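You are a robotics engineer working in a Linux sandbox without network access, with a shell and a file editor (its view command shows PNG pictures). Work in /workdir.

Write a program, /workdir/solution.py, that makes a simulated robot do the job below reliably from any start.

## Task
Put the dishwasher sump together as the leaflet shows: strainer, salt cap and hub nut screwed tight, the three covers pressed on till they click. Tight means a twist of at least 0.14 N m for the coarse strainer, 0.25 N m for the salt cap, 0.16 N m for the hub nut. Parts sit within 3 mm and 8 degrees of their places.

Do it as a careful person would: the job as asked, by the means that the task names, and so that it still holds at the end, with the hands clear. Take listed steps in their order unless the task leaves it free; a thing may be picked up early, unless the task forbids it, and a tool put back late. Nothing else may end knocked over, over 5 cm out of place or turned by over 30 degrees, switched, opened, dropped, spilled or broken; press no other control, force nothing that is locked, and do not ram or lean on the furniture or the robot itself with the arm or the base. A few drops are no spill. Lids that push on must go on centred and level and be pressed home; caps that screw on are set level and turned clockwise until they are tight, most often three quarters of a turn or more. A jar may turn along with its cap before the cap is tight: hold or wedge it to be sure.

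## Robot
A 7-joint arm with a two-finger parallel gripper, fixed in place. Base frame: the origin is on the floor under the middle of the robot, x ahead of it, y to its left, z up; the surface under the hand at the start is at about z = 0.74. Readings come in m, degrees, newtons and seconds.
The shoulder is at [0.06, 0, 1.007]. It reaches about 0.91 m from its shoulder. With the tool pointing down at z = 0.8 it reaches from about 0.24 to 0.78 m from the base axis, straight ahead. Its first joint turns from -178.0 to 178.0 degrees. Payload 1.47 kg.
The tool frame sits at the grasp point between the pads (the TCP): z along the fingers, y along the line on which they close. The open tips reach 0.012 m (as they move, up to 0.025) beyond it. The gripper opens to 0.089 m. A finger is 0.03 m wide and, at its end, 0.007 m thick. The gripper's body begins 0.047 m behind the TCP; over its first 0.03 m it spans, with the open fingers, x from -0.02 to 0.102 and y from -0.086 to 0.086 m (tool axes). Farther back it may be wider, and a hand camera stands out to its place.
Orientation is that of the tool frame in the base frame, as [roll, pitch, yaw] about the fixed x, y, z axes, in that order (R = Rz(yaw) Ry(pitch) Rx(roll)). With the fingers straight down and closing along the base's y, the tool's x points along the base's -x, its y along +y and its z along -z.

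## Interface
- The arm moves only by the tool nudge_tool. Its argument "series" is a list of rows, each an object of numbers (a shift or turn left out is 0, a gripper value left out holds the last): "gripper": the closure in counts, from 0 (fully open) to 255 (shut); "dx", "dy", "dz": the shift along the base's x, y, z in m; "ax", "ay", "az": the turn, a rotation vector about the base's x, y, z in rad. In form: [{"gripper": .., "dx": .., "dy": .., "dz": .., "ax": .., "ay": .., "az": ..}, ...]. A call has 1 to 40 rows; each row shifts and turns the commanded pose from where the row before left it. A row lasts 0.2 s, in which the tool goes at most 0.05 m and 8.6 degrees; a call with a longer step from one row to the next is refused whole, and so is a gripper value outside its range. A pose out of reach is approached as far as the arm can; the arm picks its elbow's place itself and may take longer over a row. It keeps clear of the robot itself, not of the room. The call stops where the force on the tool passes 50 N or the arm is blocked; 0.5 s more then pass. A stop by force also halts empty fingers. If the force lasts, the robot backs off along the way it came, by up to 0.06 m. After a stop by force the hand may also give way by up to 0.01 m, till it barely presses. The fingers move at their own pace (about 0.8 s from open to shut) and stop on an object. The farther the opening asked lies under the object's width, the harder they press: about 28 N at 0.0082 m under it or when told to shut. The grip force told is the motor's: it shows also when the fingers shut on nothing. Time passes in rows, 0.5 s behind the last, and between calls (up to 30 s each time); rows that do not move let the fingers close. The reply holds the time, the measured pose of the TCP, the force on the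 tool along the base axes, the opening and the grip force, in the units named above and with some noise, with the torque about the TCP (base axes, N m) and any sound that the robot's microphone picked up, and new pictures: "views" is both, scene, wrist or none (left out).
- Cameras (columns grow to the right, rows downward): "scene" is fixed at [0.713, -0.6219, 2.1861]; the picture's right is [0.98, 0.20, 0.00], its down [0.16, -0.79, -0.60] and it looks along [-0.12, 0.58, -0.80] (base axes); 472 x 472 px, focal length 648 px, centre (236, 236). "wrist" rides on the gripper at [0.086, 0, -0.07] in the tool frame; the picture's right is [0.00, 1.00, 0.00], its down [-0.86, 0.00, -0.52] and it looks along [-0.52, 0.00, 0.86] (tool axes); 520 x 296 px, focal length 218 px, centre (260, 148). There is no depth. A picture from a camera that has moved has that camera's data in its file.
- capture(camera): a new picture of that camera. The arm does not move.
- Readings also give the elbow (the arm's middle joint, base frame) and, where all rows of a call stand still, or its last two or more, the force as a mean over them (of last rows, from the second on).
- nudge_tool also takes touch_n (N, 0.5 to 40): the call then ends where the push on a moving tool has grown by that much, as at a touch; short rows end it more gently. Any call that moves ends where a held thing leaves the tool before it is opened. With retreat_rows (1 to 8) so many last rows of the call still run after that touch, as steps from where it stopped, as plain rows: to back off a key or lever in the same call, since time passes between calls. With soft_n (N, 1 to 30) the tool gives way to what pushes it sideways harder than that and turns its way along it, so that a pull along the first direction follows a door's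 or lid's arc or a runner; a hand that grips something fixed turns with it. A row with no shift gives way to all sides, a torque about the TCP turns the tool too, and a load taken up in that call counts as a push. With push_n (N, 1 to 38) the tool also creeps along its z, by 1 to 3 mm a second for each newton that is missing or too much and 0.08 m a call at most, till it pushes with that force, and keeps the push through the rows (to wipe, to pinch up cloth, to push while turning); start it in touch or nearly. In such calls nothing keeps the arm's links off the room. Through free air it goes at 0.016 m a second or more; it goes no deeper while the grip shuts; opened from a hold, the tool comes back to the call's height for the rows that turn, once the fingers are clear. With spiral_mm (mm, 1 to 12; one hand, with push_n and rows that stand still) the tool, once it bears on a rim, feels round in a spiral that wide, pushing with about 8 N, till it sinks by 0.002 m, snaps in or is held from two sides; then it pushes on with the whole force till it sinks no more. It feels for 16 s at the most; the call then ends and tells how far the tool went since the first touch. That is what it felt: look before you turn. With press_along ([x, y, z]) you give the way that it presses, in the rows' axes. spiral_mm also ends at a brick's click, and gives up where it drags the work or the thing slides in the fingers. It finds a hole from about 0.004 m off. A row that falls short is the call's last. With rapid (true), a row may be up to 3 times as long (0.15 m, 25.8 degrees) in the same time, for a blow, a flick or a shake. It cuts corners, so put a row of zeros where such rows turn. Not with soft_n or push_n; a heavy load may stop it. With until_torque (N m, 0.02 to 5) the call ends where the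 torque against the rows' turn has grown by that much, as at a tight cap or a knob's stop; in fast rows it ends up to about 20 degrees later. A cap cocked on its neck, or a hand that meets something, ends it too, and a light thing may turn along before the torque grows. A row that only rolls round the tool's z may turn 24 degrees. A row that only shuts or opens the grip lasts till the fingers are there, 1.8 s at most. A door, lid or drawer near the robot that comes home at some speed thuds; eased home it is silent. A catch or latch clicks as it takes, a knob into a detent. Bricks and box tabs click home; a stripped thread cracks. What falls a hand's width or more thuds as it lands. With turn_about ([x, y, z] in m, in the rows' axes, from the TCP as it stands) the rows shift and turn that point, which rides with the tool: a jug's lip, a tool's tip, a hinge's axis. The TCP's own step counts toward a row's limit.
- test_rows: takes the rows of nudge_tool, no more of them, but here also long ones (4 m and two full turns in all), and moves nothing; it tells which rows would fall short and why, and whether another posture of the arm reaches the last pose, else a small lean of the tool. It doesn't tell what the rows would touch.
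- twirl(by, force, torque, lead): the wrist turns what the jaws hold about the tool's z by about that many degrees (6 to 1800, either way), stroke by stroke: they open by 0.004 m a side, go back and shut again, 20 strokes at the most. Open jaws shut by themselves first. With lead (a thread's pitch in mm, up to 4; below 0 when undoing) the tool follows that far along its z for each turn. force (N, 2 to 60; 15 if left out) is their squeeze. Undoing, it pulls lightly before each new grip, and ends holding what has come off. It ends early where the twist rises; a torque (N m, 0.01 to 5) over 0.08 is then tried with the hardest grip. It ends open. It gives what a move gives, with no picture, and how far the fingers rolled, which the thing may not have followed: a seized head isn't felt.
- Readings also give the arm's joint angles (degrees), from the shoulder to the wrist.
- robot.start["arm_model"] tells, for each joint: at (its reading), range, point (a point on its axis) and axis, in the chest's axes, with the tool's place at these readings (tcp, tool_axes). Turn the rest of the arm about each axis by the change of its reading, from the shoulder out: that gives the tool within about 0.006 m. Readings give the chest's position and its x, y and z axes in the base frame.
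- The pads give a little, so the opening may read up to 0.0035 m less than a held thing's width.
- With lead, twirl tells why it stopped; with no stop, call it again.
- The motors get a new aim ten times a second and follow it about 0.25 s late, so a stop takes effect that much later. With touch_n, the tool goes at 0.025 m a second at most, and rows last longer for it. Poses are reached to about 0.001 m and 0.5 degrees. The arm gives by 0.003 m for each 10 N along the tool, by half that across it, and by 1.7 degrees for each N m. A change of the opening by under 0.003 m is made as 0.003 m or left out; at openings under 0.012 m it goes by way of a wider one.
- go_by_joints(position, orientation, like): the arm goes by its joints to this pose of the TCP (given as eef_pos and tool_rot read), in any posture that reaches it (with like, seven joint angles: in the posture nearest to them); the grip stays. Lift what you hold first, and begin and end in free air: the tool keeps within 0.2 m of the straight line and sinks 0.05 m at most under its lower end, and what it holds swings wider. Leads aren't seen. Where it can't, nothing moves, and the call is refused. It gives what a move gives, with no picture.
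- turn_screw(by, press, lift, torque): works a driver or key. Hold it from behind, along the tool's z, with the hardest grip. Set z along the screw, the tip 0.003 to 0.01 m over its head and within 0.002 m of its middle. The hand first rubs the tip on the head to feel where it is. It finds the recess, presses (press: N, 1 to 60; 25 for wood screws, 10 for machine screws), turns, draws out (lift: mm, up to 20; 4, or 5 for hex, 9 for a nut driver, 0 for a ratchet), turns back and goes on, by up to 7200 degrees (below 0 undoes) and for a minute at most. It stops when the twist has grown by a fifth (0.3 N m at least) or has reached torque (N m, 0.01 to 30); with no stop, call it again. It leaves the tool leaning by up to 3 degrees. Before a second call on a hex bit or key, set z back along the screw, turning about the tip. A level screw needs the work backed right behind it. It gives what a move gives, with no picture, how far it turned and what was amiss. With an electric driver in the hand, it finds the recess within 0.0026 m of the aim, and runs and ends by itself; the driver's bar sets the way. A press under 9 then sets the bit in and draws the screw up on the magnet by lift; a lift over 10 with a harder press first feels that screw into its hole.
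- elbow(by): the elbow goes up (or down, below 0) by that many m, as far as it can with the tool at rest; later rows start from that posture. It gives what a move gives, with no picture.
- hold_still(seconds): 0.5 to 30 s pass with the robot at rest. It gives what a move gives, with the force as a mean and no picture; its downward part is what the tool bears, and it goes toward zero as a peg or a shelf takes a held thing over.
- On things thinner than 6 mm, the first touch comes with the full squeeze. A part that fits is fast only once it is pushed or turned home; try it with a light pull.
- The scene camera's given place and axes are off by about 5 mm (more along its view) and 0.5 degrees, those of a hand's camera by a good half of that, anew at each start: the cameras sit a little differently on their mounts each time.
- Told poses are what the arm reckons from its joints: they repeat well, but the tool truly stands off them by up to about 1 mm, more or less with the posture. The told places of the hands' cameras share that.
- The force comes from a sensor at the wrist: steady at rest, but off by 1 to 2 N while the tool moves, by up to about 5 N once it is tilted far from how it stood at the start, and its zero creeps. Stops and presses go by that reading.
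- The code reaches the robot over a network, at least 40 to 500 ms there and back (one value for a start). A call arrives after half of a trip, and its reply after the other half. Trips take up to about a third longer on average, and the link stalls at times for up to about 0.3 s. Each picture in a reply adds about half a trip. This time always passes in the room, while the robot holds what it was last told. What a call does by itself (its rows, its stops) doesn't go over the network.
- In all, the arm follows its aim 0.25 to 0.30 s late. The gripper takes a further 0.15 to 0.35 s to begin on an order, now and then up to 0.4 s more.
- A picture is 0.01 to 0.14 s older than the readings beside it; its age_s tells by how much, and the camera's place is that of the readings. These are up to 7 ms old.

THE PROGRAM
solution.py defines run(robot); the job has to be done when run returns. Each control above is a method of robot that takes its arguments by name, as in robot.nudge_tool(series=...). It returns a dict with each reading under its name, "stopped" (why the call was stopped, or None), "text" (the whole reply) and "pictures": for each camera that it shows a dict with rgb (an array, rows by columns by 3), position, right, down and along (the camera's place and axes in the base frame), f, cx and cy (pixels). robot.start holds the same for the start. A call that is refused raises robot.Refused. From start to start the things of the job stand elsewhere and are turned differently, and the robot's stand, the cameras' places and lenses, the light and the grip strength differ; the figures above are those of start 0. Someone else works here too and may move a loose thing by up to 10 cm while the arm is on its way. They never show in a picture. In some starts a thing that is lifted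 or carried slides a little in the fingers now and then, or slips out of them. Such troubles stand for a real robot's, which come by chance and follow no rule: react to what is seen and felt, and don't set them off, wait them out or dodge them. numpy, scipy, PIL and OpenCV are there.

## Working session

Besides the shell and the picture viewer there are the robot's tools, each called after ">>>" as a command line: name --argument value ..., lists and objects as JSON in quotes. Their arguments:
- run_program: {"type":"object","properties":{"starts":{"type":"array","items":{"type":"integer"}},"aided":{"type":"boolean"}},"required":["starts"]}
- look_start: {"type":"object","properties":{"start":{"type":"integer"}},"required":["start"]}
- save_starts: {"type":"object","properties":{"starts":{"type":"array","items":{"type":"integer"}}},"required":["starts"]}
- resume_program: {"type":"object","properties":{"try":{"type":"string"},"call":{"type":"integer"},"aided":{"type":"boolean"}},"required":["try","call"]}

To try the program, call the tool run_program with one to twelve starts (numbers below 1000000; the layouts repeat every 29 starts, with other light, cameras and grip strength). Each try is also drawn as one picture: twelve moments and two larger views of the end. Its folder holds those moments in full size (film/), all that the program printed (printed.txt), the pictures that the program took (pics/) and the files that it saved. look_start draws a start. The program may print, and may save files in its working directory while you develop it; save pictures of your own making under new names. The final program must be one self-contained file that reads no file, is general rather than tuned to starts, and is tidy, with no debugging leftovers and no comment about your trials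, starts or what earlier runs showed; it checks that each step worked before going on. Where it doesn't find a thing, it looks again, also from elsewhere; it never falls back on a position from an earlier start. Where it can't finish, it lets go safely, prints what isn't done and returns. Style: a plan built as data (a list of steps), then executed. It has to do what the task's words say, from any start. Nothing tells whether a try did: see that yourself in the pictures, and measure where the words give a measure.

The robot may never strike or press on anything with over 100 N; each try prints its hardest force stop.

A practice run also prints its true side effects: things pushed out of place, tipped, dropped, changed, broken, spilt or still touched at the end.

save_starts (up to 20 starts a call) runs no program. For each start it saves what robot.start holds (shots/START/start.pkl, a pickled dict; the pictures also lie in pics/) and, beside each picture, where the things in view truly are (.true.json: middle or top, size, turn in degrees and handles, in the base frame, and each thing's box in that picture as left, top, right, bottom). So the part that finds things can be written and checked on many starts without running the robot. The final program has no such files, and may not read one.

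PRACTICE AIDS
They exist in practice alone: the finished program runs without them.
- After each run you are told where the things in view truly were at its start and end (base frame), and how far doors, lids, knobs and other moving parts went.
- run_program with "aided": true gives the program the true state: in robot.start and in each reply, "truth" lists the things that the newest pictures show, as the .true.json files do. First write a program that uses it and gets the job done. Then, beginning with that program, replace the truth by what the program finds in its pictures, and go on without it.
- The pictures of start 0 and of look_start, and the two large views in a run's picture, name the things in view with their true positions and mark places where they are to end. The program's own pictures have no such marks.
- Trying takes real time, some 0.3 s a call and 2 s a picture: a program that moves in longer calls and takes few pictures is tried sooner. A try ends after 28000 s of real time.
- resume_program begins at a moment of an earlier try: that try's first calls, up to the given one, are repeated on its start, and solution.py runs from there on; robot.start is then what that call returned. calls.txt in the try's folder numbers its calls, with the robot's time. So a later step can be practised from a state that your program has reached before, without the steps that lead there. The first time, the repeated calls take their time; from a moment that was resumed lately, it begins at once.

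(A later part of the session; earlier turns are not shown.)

>>> run_program --starts '[272,273,274,275,276,277,278,279,280,281]'

```text
start 272: the program ran to its end; ended at 948 s after 304 calls; force stops 0; side effects: none; picture: runs/056_start272/film.png
truly, at the start (base frame, m): dishwasher sump middle [0.472, 0.236, 0.811], turned -45.0 degrees; valve ball middle [0.26, 0.165, 0.75], turned 72.0 degrees; pump impeller middle [0.293, 0.535, 0.764], turned -57.0 degrees; mesh filter middle [0.066, 0.395, 0.766], turned -26.0 degrees; flood float middle [0.236, 0.63, 0.757], turned 153.0 degrees; salt cap seal middle [0.559, 0.005, 0.763], turned -53.0 degrees; bearing ring middle [0.609, -0.061, 0.763], turned -53.0 degrees; spray arm middle [0.752, -0.113, 0.757], turned 21.0 degrees; thrust washer middle [0.685, -0.004, 0.762], turned -53.0 degrees; valve cap middle [0.183, 0.501, 0.766], turned -45.0 degrees; pump cover middle [0.236, 0.448, 0.767], turned -45.0 degrees; coarse strainer middle [0.212, 0.226, 0.768], turned -138.0 degrees; float dome middle [0.34, 0.462, 0.772], turned 150.0 degrees; salt cap middle [0.67, 0.074, 0.763], turned -145.0 degrees; hub nut middle [0.727, 0.17, 0.762], turned -37.0 degrees; spray arm board middle [0.68, 0.002, 0.752], turned -53.0 degrees
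truly, at the end (base frame, m): dishwasher sump middle [0.47, 0.232, 0.811], turned -46.0 degrees; mesh filter middle [0.365, 0.27, 0.797], turned -87.0 degrees; flood float middle [0.583, 0.202, 0.789], turned 91.0 degrees; salt cap seal middle [0.504, 0.125, 0.78], turned -26.0 degrees; spray arm middle [0.496, 0.256, 0.856], turned -47.0 degrees; valve cap middle [0.444, 0.346, 0.792], turned -77.0 degrees; pump cover middle [0.428, 0.192, 0.794], turned -108.0 degrees; coarse strainer middle [0.365, 0.27, 0.807], turned -147.0 degrees; float dome middle [0.583, 0.201, 0.798], turned 112.0 degrees; salt cap middle [0.503, 0.125, 0.793], turned 74.0 degrees; hub nut middle [0.495, 0.256, 0.879], turned -22.0 degrees; sump leaflet middle [0.7, 0.45, 0.873], turned -37.0 degrees; sump parts board middle [0.24, 0.445, 0.748], turned -45.0 degrees; spray arm board middle [0.688, -0.005, 0.752], turned -53.0 degrees

start 273: the program ran to its end; ended at 1000 s after 346 calls; force stops 0; side effects: none; picture: runs/056_start273/film.png
truly, at the start (base frame, m): dishwasher sump middle [0.526, 0.358, 0.811], turned -44.0 degrees; valve ball middle [0.355, 0.508, 0.762], turned -27.0 degrees; pump impeller middle [0.238, 0.355, 0.752], turned 145.0 degrees; mesh filter middle [0.167, 0.69, 0.759], turned 106.0 degrees; flood float middle [0.144, 0.45, 0.751], turned -141.0 degrees; salt cap seal middle [0.61, 0.13, 0.763], turned -45.0 degrees; bearing ring middle [0.669, 0.072, 0.763], turned -45.0 degrees; spray arm middle [0.873, 0.067, 0.749], turned 48.0 degrees; thrust washer middle [0.736, 0.139, 0.762], turned -45.0 degrees; valve cap middle [0.219, 0.607, 0.766], turned -45.0 degrees; pump cover middle [0.272, 0.554, 0.767], turned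 -45.0 degrees; coarse strainer middle [0.512, 0.651, 0.768], turned 28.0 degrees; float dome middle [0.274, 0.673, 0.772], turned -9.0 degrees; salt cap middle [0.626, -0.011, 0.751], turned 139.0 degrees; hub nut middle [0.46, 0.159, 0.75], turned 179.0 degrees; sump parts board middle [0.275, 0.551, 0.748], turned -45.0 degrees
truly, at the end (base frame, m): dishwasher sump middle [0.526, 0.358, 0.811], turned -45.0 degrees; mesh filter middle [0.42, 0.394, 0.797], turned 69.0 degrees; flood float middle [0.638, 0.33, 0.789], turned -162.0 degrees; salt cap seal middle [0.56, 0.252, 0.78], turned 5.0 degrees; spray arm middle [0.551, 0.382, 0.856], turned 136.0 degrees; valve cap middle [0.497, 0.471, 0.792], turned -75.0 degrees; pump cover middle [0.485, 0.317, 0.794], turned -98.0 degrees; coarse strainer middle [0.42, 0.393, 0.807], turned -102.0 degrees; float dome middle [0.639, 0.329, 0.798], turned -53.0 degrees; salt cap middle [0.561, 0.252, 0.793], turned 22.0 degrees; hub nut middle [0.55, 0.382, 0.879], turned -163.0 degrees; sump leaflet middle [0.741, 0.545, 0.873], turned -50.0 degrees; spray arm board middle [0.737, 0.153, 0.752], turned -47.0 degrees; sump parts board middle [0.275, 0.551, 0.748], turned -45.0 degrees

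start 274: the program ran to its end; ended at 925 s after 313 calls; force stops 0; side effects: none; picture: runs/056_start274/film.png
truly, at the start (base frame, m): dishwasher sump middle [0.45, 0.377, 0.811], turned -43.0 degrees; pump impeller middle [-0.013, 0.55, 0.752], turned -4.0 degrees; mesh filter middle [0.16, 0.381, 0.768], turned 32.0 degrees; flood float middle [0.24, 0.267, 0.751], turned 139.0 degrees; salt cap seal middle [0.52, 0.126, 0.763], turned -56.0 degrees; bearing ring middle [0.567, 0.057, 0.763], turned -56.0 degrees; spray arm middle [0.743, 0.022, 0.756], turned -150.0 degrees; thrust washer middle [0.645, 0.111, 0.762], turned -56.0 degrees; valve cap middle [0.148, 0.607, 0.766], turned -45.0 degrees; pump cover middle [0.201, 0.554, 0.767], turned -45.0 degrees; coarse strainer middle [0.158, 0.711, 0.768], turned -93.0 degrees; float dome middle [0.08, 0.646, 0.76], turned 180.0 degrees; salt cap middle [0.557, -0.043, 0.758], turned -164.0 degrees; hub nut middle [0.786, 0.246, 0.75], turned 176.0 degrees; spray arm board middle [0.641, 0.117, 0.752], turned -56.0 degrees
truly, at the end (base frame, m): dishwasher sump middle [0.449, 0.375, 0.811], turned -43.0 degrees; mesh filter middle [0.343, 0.407, 0.797], turned 1.0 degrees; flood float middle [0.563, 0.351, 0.789], turned 119.0 degrees; salt cap seal middle [0.488, 0.27, 0.78], turned -4.0 degrees; spray arm middle [0.473, 0.401, 0.856], turned 137.0 degrees; valve cap middle [0.417, 0.487, 0.792], turned -72.0 degrees; pump cover middle [0.41, 0.333, 0.794], turned -102.0 degrees; coarse strainer middle [0.342, 0.407, 0.807], turned -120.0 degrees; float dome middle [0.563, 0.351, 0.798], turned 122.0 degrees; salt cap middle [0.488, 0.27, 0.793], turned -105.0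 degrees; hub nut middle [0.473, 0.401, 0.879], turned -159.0 degrees; sump leaflet middle [0.65, 0.582, 0.873], turned -40.0 degrees; sump parts board middle [0.204, 0.551, 0.748], turned -45.0 degrees; spray arm board middle [0.643, 0.122, 0.752], turned -57.0 degrees

start 275: the program ran to its end; ended at 1053 s after 335 calls; force stops 0; side effects: none; picture: runs/056_start275/film.png
truly, at the start (base frame, m): dishwasher sump middle [0.512, 0.356, 0.811], turned -45.0 degrees; valve ball middle [0.022, 0.653, 0.75], turned 128.0 degrees; pump impeller middle [0.206, 0.405, 0.752], turned 72.0 degrees; mesh filter middle [0.286, 0.355, 0.759], turned 96.0 degrees; flood float middle [0.15, 0.506, 0.763], turned -67.0 degrees; salt cap seal middle [0.613, 0.13, 0.763], turned -47.0 degrees; bearing ring middle [0.669, 0.069, 0.763], turned -47.0 degrees; spray arm middle [0.84, 0.023, 0.755], turned 59.0 degrees; thrust washer middle [0.739, 0.134, 0.762], turned -47.0 degrees; valve cap middle [0.227, 0.623, 0.766], turned -45.0 degrees; pump cover middle [0.28, 0.57, 0.767], turned -45.0 degrees; coarse strainer middle [0.43, 0.56, 0.78], turned 37.0 degrees; float dome middle [0.347, 0.644, 0.772], turned -96.0 degrees; salt cap middle [0.431, 0.215, 0.751], turned 126.0 degrees; hub nut middle [0.803, 0.214, 0.762], turned 124.0 degrees; sump parts board middle [0.283, 0.566, 0.748], turned -45.0 degrees
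truly, at the end (base frame, m): dishwasher sump middle [0.512, 0.356, 0.811], turned -45.0 degrees; mesh filter middle [0.407, 0.392, 0.797], turned 80.0 degrees; flood float middle [0.626, 0.327, 0.789], turned -118.0 degrees; salt cap seal middle [0.548, 0.249, 0.78], turned -6.0 degrees; spray arm middle [0.538, 0.38, 0.856], turned -46.0 degrees; valve cap middle [0.484, 0.469, 0.792], turned -76.0 degrees; pump cover middle [0.471, 0.315, 0.794], turned -99.0 degrees; coarse strainer middle [0.406, 0.391, 0.807], turned 23.0 degrees; float dome middle [0.625, 0.327, 0.798], turned -133.0 degrees; salt cap middle [0.547, 0.25, 0.793], turned -13.0 degrees; hub nut middle [0.537, 0.38, 0.879], turned 148.0 degrees; sump leaflet middle [0.731, 0.566, 0.873], turned -39.0 degrees; spray arm board middle [0.735, 0.142, 0.752], turned -48.0 degrees; sump parts board middle [0.283, 0.566, 0.748], turned -45.0 degrees
spray arm: the fingers met something

start 276: the program ran to its end; ended at 1206 s after 363 calls; force stops 0; side effects: none; picture: runs/056_start276/film.png
truly, at the start (base frame, m): dishwasher sump middle [0.547, 0.25, 0.811], turned -45.0 degrees; valve ball middle [0.393, 0.365, 0.762], turned 174.0 degrees; pump impeller middle [0.342, 0.528, 0.764], turned -70.0 degrees; mesh filter middle [0.49, 0.495, 0.765], turned -39.0 degrees; flood float middle [0.387, 0.456, 0.763], turned -132.0 degrees; salt cap seal middle [0.637, 0.008, 0.763], turned -53.0 degrees; bearing ring middle [0.687, -0.059, 0.763], turned -53.0 degrees; spray arm middle [0.852, -0.108, 0.749], turned -143.0 degrees; thrust washer middle [0.762, -0.001, 0.762], turned -53.0 degrees; valve cap middle [0.254, 0.501, 0.766], turned -45.0 degrees; pump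 cover middle [0.307, 0.448, 0.767], turned -45.0 degrees; coarse strainer middle [0.439, 0.416, 0.78], turned -35.0 degrees; float dome middle [0.125, 0.451, 0.767], turned -38.0 degrees; salt cap middle [0.782, 0.157, 0.763], turned -75.0 degrees; hub nut middle [0.846, 0.042, 0.762], turned -101.0 degrees; sump parts board middle [0.31, 0.445, 0.748], turned -45.0 degrees
truly, at the end (base frame, m): dishwasher sump middle [0.547, 0.25, 0.811], turned -45.0 degrees; mesh filter middle [0.442, 0.287, 0.797], turned -77.0 degrees; flood float middle [0.659, 0.222, 0.789], turned 146.0 degrees; salt cap seal middle [0.581, 0.145, 0.78], turned -92.0 degrees; spray arm middle [0.572, 0.275, 0.856], turned 135.0 degrees; valve cap middle [0.52, 0.364, 0.792], turned -76.0 degrees; pump cover middle [0.506, 0.21, 0.794], turned -30.0 degrees; coarse strainer middle [0.441, 0.287, 0.807], turned -40.0 degrees; float dome middle [0.66, 0.221, 0.798], turned -104.0 degrees; salt cap middle [0.582, 0.144, 0.793], turned 48.0 degrees; hub nut middle [0.572, 0.275, 0.879], turned -70.0 degrees; sump leaflet middle [0.748, 0.428, 0.873], turned -46.0 degrees; sump parts board middle [0.31, 0.445, 0.748], turned -45.0 degrees; spray arm board middle [0.769, 0.007, 0.752], turned -53.0 degrees
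spray arm: the fingers did not close on it

start 277: the program ran to its end; ended at 939 s after 318 calls; force stops 0; side effects: none; picture: runs/056_start277/film.png
truly, at the start (base frame, m): dishwasher sump middle [0.484, 0.318, 0.811], turned -46.0 degrees; valve ball middle [0.284, 0.328, 0.75], turned 104.0 degrees; pump impeller middle [0.19, 0.324, 0.752], turned -50.0 degrees; mesh filter middle [0.037, 0.528, 0.759], turned -175.0 degrees; flood float middle [0.235, 0.698, 0.758], turned -165.0 degrees; salt cap seal middle [0.569, 0.088, 0.763], turned -45.0 degrees; bearing ring middle [0.627, 0.029, 0.763], turned -45.0 degrees; spray arm middle [0.791, -0.038, 0.756], turned -90.0 degrees; thrust washer middle [0.694, 0.096, 0.762], turned -45.0 degrees; valve cap middle [0.183, 0.572, 0.766], turned -45.0 degrees; pump cover middle [0.236, 0.519, 0.767], turned -45.0 degrees; coarse strainer middle [0.151, 0.648, 0.768], turned 133.0 degrees; float dome middle [0.375, 0.517, 0.772], turned 138.0 degrees; salt cap middle [0.805, 0.24, 0.751], turned 113.0 degrees; hub nut middle [0.434, 0.164, 0.75], turned 40.0 degrees
truly, at the end (base frame, m): dishwasher sump middle [0.484, 0.318, 0.811], turned -47.0 degrees; mesh filter middle [0.379, 0.357, 0.797], turned 150.0 degrees; flood float middle [0.596, 0.287, 0.789], turned 130.0 degrees; salt cap seal middle [0.516, 0.21, 0.78], turned -11.0 degrees; spray arm middle [0.508, 0.342, 0.856], turned -46.0 degrees; valve cap middle [0.459, 0.432, 0.792], turned -77.0 degrees; pump cover middle [0.441, 0.278, 0.794], turned -100.0 degrees; coarse strainer middle [0.379, 0.357, 0.807], turned 102.0 degrees; float dome middle [0.596, 0.287, 0.798], turned 106.0 degrees; salt cap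 middle [0.516, 0.211, 0.793], turned -18.0 degrees; hub nut middle [0.509, 0.342, 0.879], turned 53.0 degrees; sump leaflet middle [0.649, 0.536, 0.873], turned -43.0 degrees; spray arm board middle [0.686, 0.105, 0.752], turned -46.0 degrees; sump parts board middle [0.24, 0.515, 0.748], turned -45.0 degrees

start 278: the program ran to its end; ended at 1020 s after 311 calls; force stops 0; side effects: none; picture: runs/056_start278/film.png
truly, at the start (base frame, m): dishwasher sump middle [0.545, 0.26, 0.811], turned -45.0 degrees; valve ball middle [0.168, 0.349, 0.75], turned 19.0 degrees; pump impeller middle [0.296, 0.585, 0.764], turned 37.0 degrees; mesh filter middle [0.293, 0.283, 0.771], turned -152.0 degrees; flood float middle [0.444, 0.126, 0.751], turned 157.0 degrees; salt cap seal middle [0.639, 0.017, 0.763], turned -45.0 degrees; bearing ring middle [0.698, -0.042, 0.763], turned -45.0 degrees; spray arm middle [0.914, 0.02, 0.761], turned 122.0 degrees; thrust washer middle [0.765, 0.025, 0.762], turned -45.0 degrees; valve cap middle [0.254, 0.501, 0.766], turned -45.0 degrees; pump cover middle [0.307, 0.448, 0.767], turned -45.0 degrees; coarse strainer middle [0.183, 0.551, 0.768], turned -108.0 degrees; float dome middle [0.235, 0.328, 0.772], turned 42.0 degrees; salt cap middle [0.59, -0.064, 0.751], turned -50.0 degrees; hub nut middle [0.831, -0.122, 0.75], turned 19.0 degrees
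truly, at the end (base frame, m): dishwasher sump middle [0.545, 0.26, 0.811], turned -45.0 degrees; mesh filter middle [0.439, 0.297, 0.797], turned -166.0 degrees; flood float middle [0.657, 0.232, 0.789], turned 165.0 degrees; salt cap seal middle [0.579, 0.155, 0.78], turned -21.0 degrees; spray arm middle [0.569, 0.285, 0.856], turned 133.0 degrees; valve cap middle [0.517, 0.374, 0.792], turned -75.0 degrees; pump cover middle [0.503, 0.22, 0.794], turned -98.0 degrees; coarse strainer middle [0.439, 0.297, 0.807], turned -144.0 degrees; float dome middle [0.658, 0.231, 0.798], turned -33.0 degrees; salt cap middle [0.579, 0.154, 0.793], turned 91.0 degrees; hub nut middle [0.57, 0.285, 0.879], turned 60.0 degrees; sump leaflet middle [0.741, 0.451, 0.873], turned -40.0 degrees; sump parts board middle [0.31, 0.445, 0.748], turned -45.0 degrees; spray arm board middle [0.759, 0.029, 0.752], turned -44.0 degrees

start 279: the program ran to its end; ended at 1089 s after 352 calls; force stops 0; side effects: none; picture: runs/056_start279/film.png
truly, at the start (base frame, m): dishwasher sump middle [0.548, 0.338, 0.811], turned -45.0 degrees; valve ball middle [0.364, 0.414, 0.762], turned -11.0 degrees; pump impeller middle [0.375, 0.269, 0.752], turned 159.0 degrees; mesh filter middle [0.288, 0.693, 0.765], turned 104.0 degrees; flood float middle [0.13, 0.51, 0.758], turned -130.0 degrees; salt cap seal middle [0.63, 0.093, 0.763], turned -45.0 degrees; bearing ring middle [0.689, 0.034, 0.763], turned -45.0 degrees; spray arm middle [0.799, 0.003, 0.761], turned 47.0 degrees; thrust washer middle [0.756, 0.101, 0.762], turned -45.0 degrees; valve cap middle [0.265, 0.584, 0.766], turned -46.0 degrees; pump cover middle [0.317, 0.53, 0.767], turned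 -46.0 degrees; coarse strainer middle [0.353, 0.211, 0.763], turned -168.0 degrees; float dome middle [0.165, 0.446, 0.76], turned -146.0 degrees; salt cap middle [0.479, 0.142, 0.751], turned 22.0 degrees; hub nut middle [0.823, 0.203, 0.762], turned -28.0 degrees
truly, at the end (base frame, m): dishwasher sump middle [0.547, 0.338, 0.811], turned -45.0 degrees; mesh filter middle [0.442, 0.374, 0.797], turned 76.0 degrees; flood float middle [0.66, 0.309, 0.789], turned -140.0 degrees; salt cap seal middle [0.583, 0.231, 0.78], turned -25.0 degrees; spray arm middle [0.573, 0.362, 0.856], turned -46.0 degrees; valve cap middle [0.52, 0.451, 0.792], turned -69.0 degrees; pump cover middle [0.506, 0.297, 0.794], turned -99.0 degrees; coarse strainer middle [0.442, 0.373, 0.807], turned 139.0 degrees; float dome middle [0.661, 0.309, 0.798], turned 117.0 degrees; salt cap middle [0.583, 0.231, 0.793], turned -100.0 degrees; hub nut middle [0.572, 0.362, 0.879], turned -4.0 degrees; sump leaflet middle [0.757, 0.528, 0.873], turned -43.0 degrees; sump parts board middle [0.321, 0.526, 0.748], turned -46.0 degrees; spray arm board middle [0.756, 0.11, 0.752], turned -46.0 degrees

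start 280: the program ran to its end; ended at 1007 s after 319 calls; force stops 0; side effects: none; picture: runs/056_start280/film.png
truly, at the start (base frame, m): dishwasher sump middle [0.447, 0.354, 0.811], turned -48.0 degrees; pump impeller middle [0.287, 0.543, 0.764], turned 155.0 degrees; mesh filter middle [0.224, 0.452, 0.771], turned -169.0 degrees; flood float middle [0.379, 0.601, 0.751], turned -129.0 degrees; salt cap seal middle [0.537, 0.123, 0.763], turned -46.0 degrees; bearing ring middle [0.594, 0.063, 0.763], turned -46.0 degrees; spray arm middle [0.817, 0.086, 0.757], turned -110.0 degrees; thrust washer middle [0.663, 0.129, 0.762], turned -46.0 degrees; valve cap middle [0.148, 0.607, 0.766], turned -45.0 degrees; pump cover middle [0.201, 0.554, 0.767], turned -45.0 degrees; coarse strainer middle [0.016, 0.585, 0.768], turned 141.0 degrees; float dome middle [0.264, 0.661, 0.772], turned -24.0 degrees; salt cap middle [0.303, 0.22, 0.751], turned -174.0 degrees; hub nut middle [0.672, 0.238, 0.762], turned -56.0 degrees; sump leaflet middle [0.653, 0.543, 0.873], turned -42.0 degrees; spray arm board middle [0.657, 0.135, 0.752], turned -46.0 degrees
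truly, at the end (base frame, m): dishwasher sump middle [0.446, 0.354, 0.811], turned -48.0 degrees; mesh filter middle [0.343, 0.396, 0.797], turned -180.0 degrees; flood float middle [0.557, 0.319, 0.789], turned -147.0 degrees; salt cap seal middle [0.475, 0.247, 0.78], turned -74.0 degrees; spray arm middle [0.473, 0.377, 0.856], turned -48.0 degrees; valve cap middle [0.425, 0.468, 0.792], turned -78.0 degrees; pump cover middle [0.403, 0.315, 0.794], turned -62.0 degrees; coarse strainer middle [0.343, 0.396, 0.807], turned 101.0 degrees; float dome middle [0.558, 0.319, 0.798], turned -65.0 degrees; salt cap middle [0.475, 0.246, 0.793], turned -76.0 degrees; hub nut middle [0.473, 0.377, 0.879], turned -36.0 degrees; sump leaflet middle [0.653, 0.543, 0.873], turned -42.0 degrees; spray arm board middle [0.663, 0.133, 0.752], turned -46.0 degrees; sump parts board middle [0.204, 0.551, 0.748], turned -45.0 degrees

start 281: the program ran to its end; ended at 915 s after 311 calls; force stops 0; side effects: none; picture: runs/056_start281/film.png
truly, at the start (base frame, m): dishwasher sump middle [0.506, 0.353, 0.811], turned -44.0 degrees; pump impeller middle [0.457, 0.579, 0.758], turned 146.0 degrees; mesh filter middle [0.305, 0.492, 0.771], turned 0.0 degrees; flood float middle [0.351, 0.271, 0.751], turned -40.0 degrees; salt cap seal middle [0.6, 0.11, 0.763], turned -42.0 degrees; bearing ring middle [0.661, 0.054, 0.763], turned -42.0 degrees; spray arm middle [0.834, 0.106, 0.761], turned 39.0 degrees; thrust washer middle [0.725, 0.125, 0.762], turned -42.0 degrees; valve cap middle [0.21, 0.612, 0.766], turned -48.0 degrees; pump cover middle [0.26, 0.556, 0.767], turned -48.0 degrees; coarse strainer middle [0.124, 0.462, 0.768],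 turned -158.0 degrees; float dome middle [0.096, 0.578, 0.769], turned 125.0 degrees; salt cap middle [0.663, 0.18, 0.763], turned -42.0 degrees; hub nut middle [0.87, 0.029, 0.75], turned -128.0 degrees; spray arm board middle [0.719, 0.13, 0.752], turned -42.0 degrees
truly, at the end (base frame, m): dishwasher sump middle [0.505, 0.353, 0.811], turned -45.0 degrees; mesh filter middle [0.399, 0.388, 0.797], turned -15.0 degrees; flood float middle [0.618, 0.325, 0.789], turned -54.0 degrees; salt cap seal middle [0.541, 0.248, 0.78], turned -25.0 degrees; spray arm middle [0.53, 0.378, 0.856], turned -44.0 degrees; valve cap middle [0.477, 0.466, 0.792], turned -78.0 degrees; pump cover middle [0.465, 0.312, 0.794], turned -100.0 degrees; coarse strainer middle [0.399, 0.388, 0.807], turned 166.0 degrees; float dome middle [0.619, 0.325, 0.798], turned 66.0 degrees; salt cap middle [0.541, 0.247, 0.793], turned 87.0 degrees; hub nut middle [0.53, 0.378, 0.879], turned -89.0 degrees; sump leaflet middle [0.73, 0.55, 0.873], turned -52.0 degrees; spray arm board middle [0.719, 0.128, 0.752], turned -41.0 degrees; sump parts board middle [0.263, 0.553, 0.748], turned -48.0 degrees
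```

```bash
cd /workdir; ls runs/056_start272 runs/056_start272/film; ls runs/056_start272/pics | tail -5; tail -5 runs/056_start272/calls.txt; cat runs/056_start272/printed.txt
```

```text
runs/056_start272:
calls.txt
film
film.png
pics
printed.txt
solution.py

runs/056_start272/film:
00_0s.png
01_24s.png
02_49s.png
03_112s.png
04_143s.png
05_179s.png
06_237s.png
07_310s.png
08_384s.png
09_594s.png
10_738s.png
11_948s.png
334_wrist.png
338_wrist.json
338_wrist.png
349_wrist.json
349_wrist.png
300 939.7 s nudge_tool
301 941.3 s nudge_tool
302 942.5 s nudge_tool
303 943.9 s nudge_tool
304 947.6 s nudge_tool
```

View /workdir/runs/056_start276/film.png

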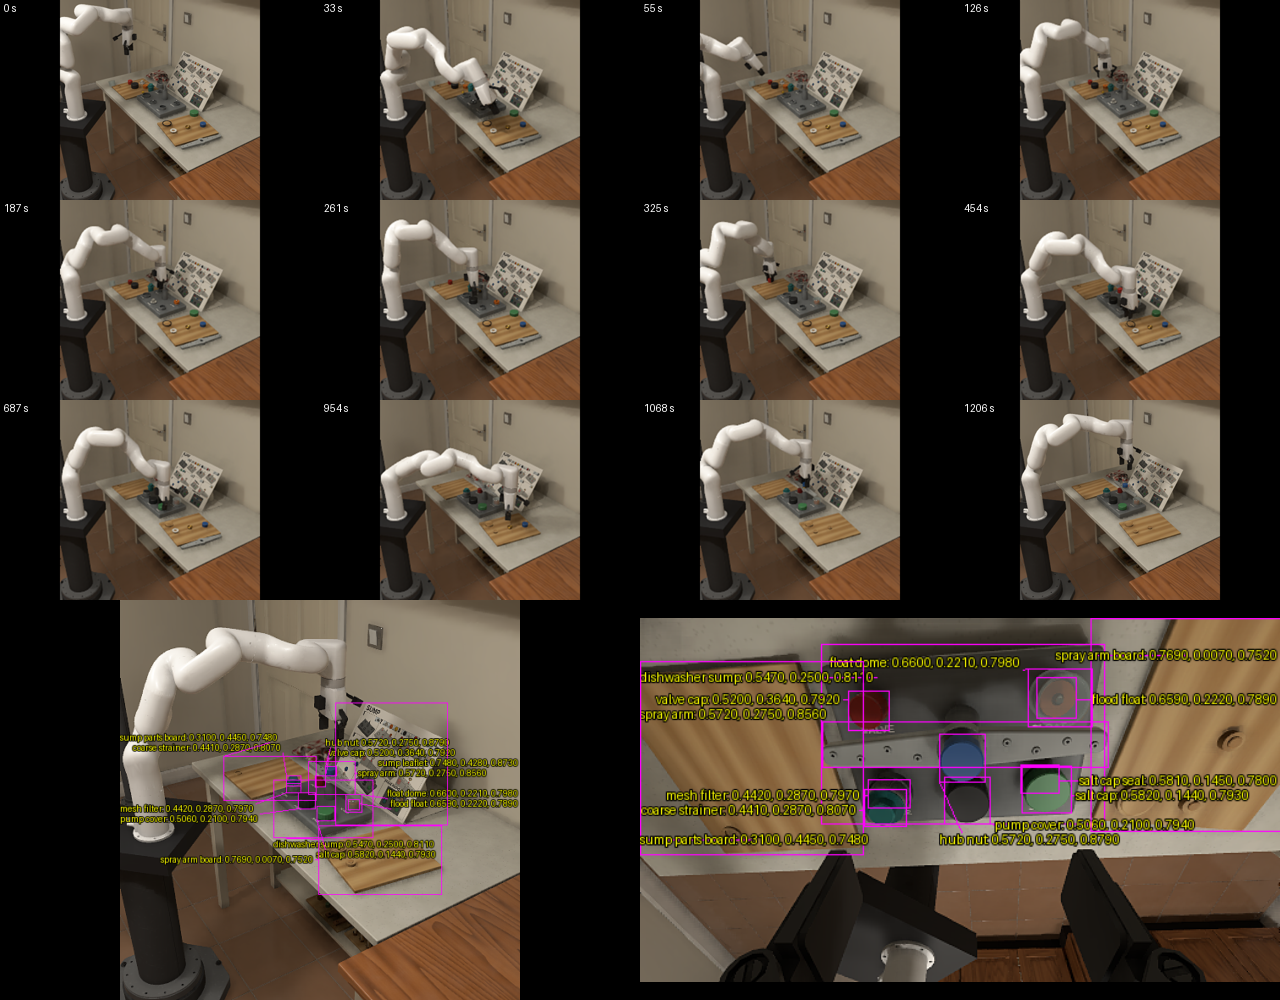

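>>> run_program --starts '[282,283,284,285,286,287,288,289,290,291]'

```text
start 282: the program ran to its end; ended at 1023 s after 303 calls; force stops 0; side effects: none; picture: runs/057_start282/film.png
truly, at the start (base frame, m): dishwasher sump middle [0.506, 0.273, 0.811], turned -49.0 degrees; valve ball middle [0.322, 0.565, 0.762], turned -132.0 degrees; pump impeller middle [0.337, 0.202, 0.752], turned 134.0 degrees; mesh filter middle [0.232, 0.325, 0.771], turned -66.0 degrees; flood float middle [0.206, 0.643, 0.751], turned 104.0 degrees; salt cap seal middle [0.6, 0.036, 0.763], turned -45.0 degrees; bearing ring middle [0.658, -0.023, 0.763], turned -45.0 degrees; spray arm middle [0.842, -0.062, 0.757], turned 133.0 degrees; thrust washer middle [0.725, 0.044, 0.762], turned -45.0 degrees; valve cap middle [0.224, 0.539, 0.766], turned -47.0 degrees; pump cover middle [0.275, 0.484, 0.767], turned -47.0 degrees; coarse strainer middle [0.329, 0.435, 0.78], turned -33.0 degrees; float dome middle [0.425, 0.505, 0.772], turned -158.0 degrees; salt cap middle [0.797, 0.167, 0.763], turned 6.0 degrees; hub nut middle [0.536, 0.001, 0.75], turned -170.0 degrees; sump parts board middle [0.278, 0.48, 0.748], turned -47.0 degrees
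truly, at the end (base frame, m): dishwasher sump middle [0.506, 0.272, 0.811], turned -49.0 degrees; mesh filter middle [0.403, 0.315, 0.797], turned -84.0 degrees; flood float middle [0.616, 0.235, 0.789], turned 55.0 degrees; salt cap seal middle [0.533, 0.163, 0.78], turned -21.0 degrees; spray arm middle [0.532, 0.295, 0.856], turned 131.0 degrees; valve cap middle [0.486, 0.386, 0.792], turned -82.0 degrees; pump cover middle [0.462, 0.234, 0.794], turned -126.0 degrees; coarse strainer middle [0.402, 0.314, 0.807], turned -52.0 degrees; float dome middle [0.616, 0.235, 0.798], turned 175.0 degrees; salt cap middle [0.533, 0.163, 0.793], turned 128.0 degrees; hub nut middle [0.532, 0.294, 0.879], turned 179.0 degrees; sump leaflet middle [0.721, 0.492, 0.873], turned -45.0 degrees; spray arm board middle [0.72, 0.046, 0.752], turned -44.0 degrees; sump parts board middle [0.278, 0.48, 0.748], turned -47.0 degrees

start 283: the program ran to its end; ended at 917 s after 305 calls; force stops 0; side effects: none; picture: runs/057_start283/film.png
truly, at the start (base frame, m): dishwasher sump middle [0.519, 0.422, 0.811], turned -48.0 degrees; valve ball middle [0.38, 0.535, 0.75], turned 33.0 degrees; pump impeller middle [0.297, 0.414, 0.752], turned -164.0 degrees; mesh filter middle [0.239, 0.787, 0.765], turned 72.0 degrees; flood float middle [0.175, 0.545, 0.763], turned 38.0 degrees; salt cap seal middle [0.603, 0.194, 0.763], turned -46.0 degrees; bearing ring middle [0.661, 0.134, 0.763], turned -46.0 degrees; spray arm middle [0.882, 0.119, 0.749], turned -118.0 degrees; thrust washer middle [0.729, 0.2, 0.762], turned -46.0 degrees; valve cap middle [0.219, 0.678, 0.766], turned -45.0 degrees; pump cover middle [0.272, 0.625, 0.767], turned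 -45.0 degrees; coarse strainer middle [0.375, 0.635, 0.78], turned -125.0 degrees; float dome middle [0.053, 0.627, 0.76], turned 83.0 degrees; salt cap middle [0.457, 0.235, 0.751], turned -149.0 degrees; hub nut middle [0.818, 0.332, 0.756], turned 165.0 degrees; sump parts board middle [0.275, 0.622, 0.748], turned -45.0 degrees
truly, at the end (base frame, m): dishwasher sump middle [0.519, 0.422, 0.811], turned -48.0 degrees; mesh filter middle [0.415, 0.464, 0.797], turned 47.0 degrees; flood float middle [0.629, 0.386, 0.789], turned -2.0 degrees; salt cap seal middle [0.547, 0.313, 0.78], turned 3.0 degrees; spray arm middle [0.545, 0.444, 0.856], turned -49.0 degrees; valve cap middle [0.497, 0.536, 0.792], turned -71.0 degrees; pump cover middle [0.475, 0.383, 0.794], turned -56.0 degrees; coarse strainer middle [0.415, 0.463, 0.807], turned -136.0 degrees; float dome middle [0.63, 0.386, 0.798], turned 27.0 degrees; salt cap middle [0.548, 0.314, 0.793], turned 73.0 degrees; hub nut middle [0.545, 0.445, 0.879], turned -179.0 degrees; sump leaflet middle [0.692, 0.626, 0.873], turned -48.0 degrees; spray arm board middle [0.724, 0.208, 0.752], turned -47.0 degrees; sump parts board middle [0.275, 0.622, 0.748], turned -45.0 degrees

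start 284: the program ran to its end; ended at 977 s after 326 calls; force stops 0; side effects: none; picture: runs/057_start284/film.png
truly, at the start (base frame, m): dishwasher sump middle [0.499, 0.26, 0.811], turned -47.0 degrees; valve ball middle [0.158, 0.409, 0.762], turned -79.0 degrees; pump impeller middle [0.349, 0.411, 0.764], turned 161.0 degrees; mesh filter middle [0.055, 0.368, 0.759], turned -8.0 degrees; flood float middle [0.367, 0.481, 0.763], turned 112.0 degrees; salt cap seal middle [0.569, 0.017, 0.763], turned -45.0 degrees; bearing ring middle [0.627, -0.042, 0.763], turned -45.0 degrees; spray arm middle [0.749, -0.029, 0.761], turned 45.0 degrees; thrust washer middle [0.694, 0.025, 0.762], turned -45.0 degrees; valve cap middle [0.167, 0.498, 0.766], turned -42.0 degrees; pump cover middle [0.223, 0.447, 0.767], turned -42.0 degrees; coarse strainer middle [0.2, 0.237, 0.768], turned 100.0 degrees; float dome middle [0.269, 0.574, 0.772], turned 77.0 degrees; salt cap middle [0.782, -0.115, 0.751], turned 95.0 degrees; hub nut middle [0.802, 0.165, 0.75], turned -107.0 degrees; sump parts board middle [0.226, 0.444, 0.748], turned -42.0 degrees
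truly, at the end (base frame, m): dishwasher sump middle [0.499, 0.26, 0.811], turned -47.0 degrees; mesh filter middle [0.395, 0.301, 0.797], turned -56.0 degrees; flood float middle [0.61, 0.227, 0.789], turned 73.0 degrees; salt cap seal middle [0.53, 0.154, 0.78], turned 10.0 degrees; spray arm middle [0.525, 0.284, 0.856], turned -47.0 degrees; valve cap middle [0.475, 0.375, 0.793], turned -175.0 degrees; pump cover middle [0.456, 0.221, 0.794], turned -104.0 degrees; coarse strainer middle [0.395, 0.3, 0.807], turned 84.0 degrees; float dome middle [0.611, 0.227, 0.798], turned 31.0 degrees; salt cap middle [0.53, 0.153, 0.793], turned -109.0 degrees; hub nut middle [0.525, 0.284, 0.879], turned -85.0 degrees; sump leaflet middle [0.692, 0.436, 0.873], turned -47.0 degrees; spray arm board middle [0.688, 0.028, 0.752], turned -44.0 degrees; sump parts board middle [0.226, 0.444, 0.748], turned -42.0 degrees
valve cap: the arm stopped on its way (the held thing left the tool; the commanded pose is now the measured one)

start 285: the program ran to its end; ended at 1061 s after 360 calls; force stops 0; side effects: none; picture: runs/057_start285/film.png
truly, at the start (base frame, m): dishwasher sump middle [0.516, 0.298, 0.811], turned -50.0 degrees; pump impeller middle [0.416, 0.536, 0.764], turned -162.0 degrees; mesh filter middle [0.406, 0.153, 0.759], turned -147.0 degrees; flood float middle [0.189, 0.31, 0.751], turned -54.0 degrees; salt cap seal middle [0.626, 0.059, 0.763], turned -47.0 degrees; bearing ring middle [0.682, -0.002, 0.763], turned -47.0 degrees; spray arm middle [0.892, -0.013, 0.757], turned 87.0 degrees; thrust washer middle [0.752, 0.062, 0.762], turned -47.0 degrees; valve cap middle [0.222, 0.549, 0.766], turned -44.0 degrees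; pump cover middle [0.276, 0.497, 0.767], turned -44.0 degrees; coarse strainer middle [0.127, 0.548, 0.768], turned -129.0 degrees; float dome middle [0.317, 0.424, 0.772], turned 53.0 degrees; salt cap middle [0.794, 0.175, 0.763], turned 79.0 degrees; hub nut middle [0.642, -0.095, 0.75], turned 132.0 degrees
truly, at the end (base frame, m): dishwasher sump middle [0.515, 0.298, 0.811], turned -51.0 degrees; mesh filter middle [0.414, 0.344, 0.797], turned -118.0 degrees; flood float middle [0.625, 0.258, 0.789], turned -99.0 degrees; salt cap seal middle [0.54, 0.188, 0.78], turned -12.0 degrees; spray arm middle [0.542, 0.32, 0.856], turned 128.0 degrees; valve cap middle [0.499, 0.413, 0.792], turned -81.0 degrees; pump cover middle [0.47, 0.261, 0.794], turned -109.0 degrees; coarse strainer middle [0.413, 0.344, 0.807], turned -163.0 degrees; float dome middle [0.625, 0.258, 0.798], turned 17.0 degrees; salt cap middle [0.539, 0.189, 0.793], turned -15.0 degrees; hub nut middle [0.542, 0.32, 0.879], turned 174.0 degrees; sump leaflet middle [0.713, 0.489, 0.873], turned -45.0 degrees; sump parts board middle [0.279, 0.494, 0.748], turned -44.0 degrees; spray arm board middle [0.747, 0.065, 0.752], turned -46.0 degrees
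salt cap: the arm stopped on its way (the held thing left the tool; the commanded pose is now the measured one)
salt cap: it cannot be taken from above

start 286: the program ran to its end; ended at 961 s after 297 calls; force stops 0; side effects: none; picture: runs/057_start286/film.png
truly, at the start (base frame, m): dishwasher sump middle [0.514, 0.288, 0.811], turned -51.0 degrees; valve ball middle [0.109, 0.421, 0.75], turned 68.0 degrees; pump impeller middle [0.185, 0.378, 0.76], turned 105.0 degrees; mesh filter middle [0.249, 0.296, 0.765], turned -174.0 degrees; flood float middle [0.313, 0.412, 0.763], turned -133.0 degrees; salt cap seal middle [0.604, 0.052, 0.763], turned -45.0 degrees; bearing ring middle [0.663, -0.006, 0.763], turned -45.0 degrees; spray arm middle [0.784, 0.006, 0.761], turned 45.0 degrees; thrust washer middle [0.73, 0.061, 0.762], turned -45.0 degrees; valve cap middle [0.229, 0.548, 0.766], turned -46.0 degrees; pump cover middle [0.281, 0.494, 0.767], turned -46.0 degrees; coarse strainer middle [0.383, 0.529, 0.78], turned -41.0 degrees; float dome middle [0.252, 0.661, 0.766], turned -1.0 degrees; salt cap middle [0.382, 0.15, 0.751], turned -43.0 degrees; hub nut middle [0.84, -0.033, 0.75], turned -107.0 degrees; sump parts board middle [0.284, 0.49, 0.748], turned -46.0 degrees
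truly, at the end (base frame, m): dishwasher sump middle [0.513, 0.287, 0.811], turned -52.0 degrees; mesh filter middle [0.412, 0.335, 0.797], turned 171.0 degrees; flood float middle [0.622, 0.246, 0.789], turned -168.0 degrees; salt cap seal middle [0.536, 0.177, 0.78], turned -21.0 degrees; spray arm middle [0.541, 0.309, 0.856], turned -52.0 degrees; valve cap middle [0.499, 0.403, 0.792], turned -76.0 degrees; pump cover middle [0.467, 0.252, 0.794], turned -105.0 degrees; coarse strainer middle [0.412, 0.336, 0.807], turned -53.0 degrees; float dome middle [0.622, 0.245, 0.798], turned -53.0 degrees; salt cap middle [0.535, 0.178, 0.793], turned 123.0 degrees; hub nut middle [0.541, 0.309, 0.879], turned -61.0 degrees; sump leaflet middle [0.731, 0.472, 0.873], turned -38.0 degrees; spray arm board middle [0.725, 0.068, 0.752], turned -45.0 degrees; sump parts board middle [0.284, 0.49, 0.748], turned -46.0 degrees

start 287: the program ran to its end; ended at 928 s after 310 calls; force stops 0; side effects: none; picture: runs/057_start287/film.png
truly, at the start (base frame, m): dishwasher sump middle [0.5, 0.283, 0.811], turned -42.0 degrees; valve ball middle [0.071, 0.447, 0.75], turned 92.0 degrees; pump impeller middle [0.144, 0.565, 0.752], turned 161.0 degrees; mesh filter middle [0.197, 0.323, 0.759], turned 128.0 degrees; flood float middle [0.189, 0.607, 0.751], turned 38.0 degrees; salt cap seal middle [0.606, 0.068, 0.763], turned -52.0 degrees; bearing ring middle [0.657, 0.002, 0.763], turned -52.0 degrees; spray arm middle [0.765, -0.024, 0.761], turned 46.0 degrees; thrust washer middle [0.732, 0.06, 0.762], turned -52.0 degrees; valve cap middle [0.218, 0.537, 0.766], turned -45.0 degrees; pump cover middle [0.272, 0.484, 0.767], turned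 -45.0 degrees; coarse strainer middle [0.435, 0.508, 0.78], turned -78.0 degrees; float dome middle [0.362, 0.56, 0.772], turned -83.0 degrees; salt cap middle [0.371, 0.176, 0.751], turned -43.0 degrees; hub nut middle [0.52, -0.006, 0.75], turned 167.0 degrees; sump parts board middle [0.275, 0.48, 0.748], turned -45.0 degrees
truly, at the end (base frame, m): dishwasher sump middle [0.499, 0.282, 0.811], turned -43.0 degrees; mesh filter middle [0.392, 0.314, 0.797], turned 98.0 degrees; flood float middle [0.614, 0.258, 0.789], turned -52.0 degrees; salt cap seal middle [0.539, 0.177, 0.78], turned -25.0 degrees; spray arm middle [0.523, 0.309, 0.856], turned -42.0 degrees; valve cap middle [0.467, 0.394, 0.792], turned -74.0 degrees; pump cover middle [0.46, 0.24, 0.794], turned -97.0 degrees; coarse strainer middle [0.392, 0.314, 0.807], turned -83.0 degrees; float dome middle [0.614, 0.258, 0.798], turned -120.0 degrees; salt cap middle [0.539, 0.178, 0.793], turned 168.0 degrees; hub nut middle [0.523, 0.308, 0.879], turned -160.0 degrees; sump leaflet middle [0.744, 0.487, 0.873], turned -37.0 degrees; sump parts board middle [0.275, 0.48, 0.748], turned -45.0 degrees; spray arm board middle [0.736, 0.07, 0.752], turned -54.0 degrees

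start 288: the program ran to its end; ended at 1027 s after 343 calls; force stops 0; side effects: none; picture: runs/057_start288/film.png
truly, at the start (base frame, m): dishwasher sump middle [0.526, 0.206, 0.811], turned -46.0 degrees; valve ball middle [0.275, 0.532, 0.762], turned 143.0 degrees; pump impeller middle [0.31, 0.168, 0.752], turned -23.0 degrees; mesh filter middle [0.401, 0.053, 0.759], turned -53.0 degrees; flood float middle [0.225, 0.257, 0.763], turned -100.0 degrees; salt cap seal middle [0.61, -0.025, 0.763], turned -47.0 degrees; bearing ring middle [0.666, -0.086, 0.763], turned -47.0 degrees; spray arm middle [0.788, -0.079, 0.761], turned 43.0 degrees; thrust washer middle [0.736, -0.022, 0.762], turned -47.0 degrees; valve cap middle [0.221, 0.482, 0.766], turned -57.0 degrees; pump cover middle [0.262, 0.419, 0.767], turned -57.0 degrees; coarse strainer middle [0.221, 0.341, 0.78], turned -30.0 degrees; float dome middle [0.317, 0.463, 0.772], turned 120.0 degrees; salt cap middle [0.535, -0.065, 0.751], turned -113.0 degrees; hub nut middle [0.815, 0.096, 0.762], turned 80.0 degrees; spray arm board middle [0.73, -0.016, 0.752], turned -47.0 degrees
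truly, at the end (base frame, m): dishwasher sump middle [0.525, 0.205, 0.811], turned -46.0 degrees; mesh filter middle [0.419, 0.242, 0.797], turned -24.0 degrees; flood float middle [0.637, 0.174, 0.789], turned -156.0 degrees; salt cap seal middle [0.559, 0.098, 0.78], turned -30.0 degrees; spray arm middle [0.55, 0.229, 0.856], turned -46.0 degrees; valve cap middle [0.499, 0.319, 0.792], turned -96.0 degrees; pump cover middle [0.483, 0.165, 0.794], turned -103.0 degrees; coarse strainer middle [0.419, 0.243, 0.807], turned -67.0 degrees; float dome middle [0.637, 0.174, 0.798], turned 73.0 degrees; salt cap middle [0.558, 0.098, 0.793], turned 128.0 degrees; hub nut middle [0.55, 0.229, 0.879], turned 96.0 degrees; sump leaflet middle [0.746, 0.415, 0.873], turned -41.0 degrees; spray arm board middle [0.739, -0.013, 0.752], turned -48.0 degrees; sump parts board middle [0.264, 0.415, 0.748], turned -57.0 degrees
salt cap seal: there is no way to take it
coarse strainer: the arm stopped on its way (the held thing left the tool; the commanded pose is now the measured one)

start 289: the program ran to its end; ended at 1036 s after 378 calls; force stops 0; side effects: none; picture: runs/057_start289/film.png
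truly, at the start (base frame, m): dishwasher sump middle [0.519, 0.378, 0.811], turned -45.0 degrees; valve ball middle [0.103, 0.455, 0.75], turned -1.0 degrees; pump impeller middle [0.368, 0.599, 0.764], turned -66.0 degrees; mesh filter middle [0.2, 0.476, 0.771], turned 146.0 degrees; flood float middle [0.06, 0.537, 0.751], turned 48.0 degrees; salt cap seal middle [0.599, 0.138, 0.763], turned -54.0 degrees; bearing ring middle [0.647, 0.07, 0.763], turned -54.0 degrees; spray arm middle [0.85, 0.037, 0.755], turned -123.0 degrees; thrust washer middle [0.724, 0.126, 0.762], turned -54.0 degrees; valve cap middle [0.219, 0.607, 0.766], turned -45.0 degrees; pump cover middle [0.272, 0.554, 0.767], turned -45.0 degrees; coarse strainer middle [0.263, 0.669, 0.78], turned 43.0 degrees; float dome middle [0.336, 0.31, 0.76], turned -116.0 degrees; salt cap middle [0.732, 0.273, 0.763], turned -70.0 degrees; hub nut middle [0.861, 0.206, 0.756], turned -149.0 degrees; spray arm board middle [0.72, 0.132, 0.752], turned -54.0 degrees
truly, at the end (base frame, m): dishwasher sump middle [0.519, 0.379, 0.811], turned -46.0 degrees; mesh filter middle [0.413, 0.415, 0.797], turned 124.0 degrees; flood float middle [0.631, 0.35, 0.789], turned -49.0 degrees; salt cap seal middle [0.554, 0.272, 0.78], turned -23.0 degrees; spray arm middle [0.543, 0.403, 0.856], turned 135.0 degrees; valve cap middle [0.492, 0.492, 0.792], turned -68.0 degrees; pump cover middle [0.477, 0.338, 0.794], turned -105.0 degrees; coarse strainer middle [0.413, 0.415, 0.807], turned 23.0 degrees; float dome middle [0.631, 0.349, 0.798], turned 176.0 degrees; salt cap middle [0.553, 0.272, 0.793], turned 158.0 degrees; hub nut middle [0.544, 0.403, 0.879], turned -141.0 degrees; sump leaflet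 middle [0.728, 0.559, 0.873], turned -43.0 degrees; sump parts board middle [0.275, 0.551, 0.748], turned -45.0 degrees; spray arm board middle [0.72, 0.137, 0.752], turned -56.0 degrees

start 290: the program ran to its end; ended at 936 s after 295 calls; force stops 0; side effects: none; picture: runs/057_start290/film.png
truly, at the start (base frame, m): dishwasher sump middle [0.437, 0.372, 0.811], turned -46.0 degrees; valve ball middle [0.128, 0.405, 0.75], turned 107.0 degrees; pump impeller middle [0.168, 0.449, 0.764], turned 142.0 degrees; mesh filter middle [0.011, 0.61, 0.759], turned 160.0 degrees; flood float middle [0.079, 0.658, 0.751], turned 170.0 degrees; salt cap seal middle [0.549, 0.101, 0.763], turned -39.0 degrees; bearing ring middle [0.613, 0.049, 0.763], turned -39.0 degrees; spray arm middle [0.815, 0.147, 0.761], turned 31.0 degrees; thrust washer middle [0.673, 0.122, 0.762], turned -39.0 degrees; valve cap middle [0.148, 0.607, 0.766], turned -45.0 degrees; pump cover middle [0.201, 0.554, 0.767], turned -45.0 degrees; coarse strainer middle [0.313, 0.551, 0.78], turned -64.0 degrees; float dome middle [0.269, 0.669, 0.772], turned 149.0 degrees; salt cap middle [0.607, 0.213, 0.763], turned 161.0 degrees; hub nut middle [0.691, 0.261, 0.762], turned -5.0 degrees; sump leaflet middle [0.635, 0.575, 0.873], turned -41.0 degrees
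truly, at the end (base frame, m): dishwasher sump middle [0.437, 0.372, 0.811], turned -47.0 degrees; mesh filter middle [0.331, 0.41, 0.797], turned 114.0 degrees; flood float middle [0.549, 0.341, 0.789], turned 116.0 degrees; salt cap seal middle [0.468, 0.265, 0.78], turned 3.0 degrees; spray arm middle [0.462, 0.395, 0.856], turned 133.0 degrees; valve cap middle [0.411, 0.486, 0.792], turned -75.0 degrees; pump cover middle [0.395, 0.332, 0.794], turned -60.0 degrees; coarse strainer middle [0.332, 0.41, 0.807], turned -68.0 degrees; float dome middle [0.549, 0.341, 0.798], turned 111.0 degrees; salt cap middle [0.469, 0.265, 0.793], turned -62.0 degrees; hub nut middle [0.462, 0.396, 0.879], turned 18.0 degrees; sump leaflet middle [0.635, 0.575, 0.873], turned -41.0 degrees; sump parts board middle [0.204, 0.551, 0.748], turned -45.0 degrees; spray arm board middle [0.667, 0.125, 0.752], turned -38.0 degrees

start 291: the program ran to its end; ended at 912 s after 319 calls; force stops 0; side effects: none; picture: runs/057_start291/film.png
truly, at the start (base frame, m): dishwasher sump middle [0.614, 0.269, 0.811], turned -47.0 degrees; valve ball middle [0.46, 0.552, 0.762], turned -20.0 degrees; pump impeller middle [0.396, 0.259, 0.758], turned 139.0 degrees; mesh filter middle [0.468, 0.14, 0.759], turned -3.0 degrees; flood float middle [0.186, 0.406, 0.751], turned 32.0 degrees; salt cap seal middle [0.713, 0.014, 0.763], turned -48.0 degrees; bearing ring middle [0.768, -0.047, 0.763], turned -48.0 degrees; spray arm middle [0.838, -0.129, 0.761], turned 59.0 degrees; thrust washer middle [0.839, 0.016, 0.762], turned -48.0 degrees; valve cap middle [0.325, 0.501, 0.766], turned -45.0 degrees; pump cover middle [0.378, 0.448, 0.767], turned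 -45.0 degrees; coarse strainer middle [0.477, 0.438, 0.78], turned -138.0 degrees; float dome middle [0.235, 0.513, 0.76], turned -145.0 degrees; salt cap middle [0.908, 0.067, 0.763], turned 69.0 degrees; hub nut middle [0.857, 0.189, 0.762], turned -137.0 degrees; sump parts board middle [0.381, 0.445, 0.748], turned -45.0 degrees
truly, at the end (base frame, m): dishwasher sump middle [0.614, 0.269, 0.811], turned -47.0 degrees; mesh filter middle [0.51, 0.309, 0.797], turned 10.0 degrees; flood float middle [0.726, 0.236, 0.789], turned 1.0 degrees; salt cap seal middle [0.646, 0.161, 0.78], turned -14.0 degrees; spray arm middle [0.639, 0.293, 0.856], turned -48.0 degrees; valve cap middle [0.59, 0.383, 0.792], turned -70.0 degrees; pump cover middle [0.572, 0.23, 0.794], turned -70.0 degrees; coarse strainer middle [0.51, 0.309, 0.807], turned -150.0 degrees; float dome middle [0.726, 0.236, 0.798], turned 169.0 degrees; salt cap middle [0.645, 0.162, 0.793], turned -63.0 degrees; hub nut middle [0.64, 0.293, 0.879], turned -123.0 degrees; sump leaflet middle [0.807, 0.465, 0.873], turned -39.0 degrees; sump parts board middle [0.381, 0.445, 0.748], turned -45.0 degrees; spray arm board middle [0.833, 0.023, 0.752], turned -48.0 degrees
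```

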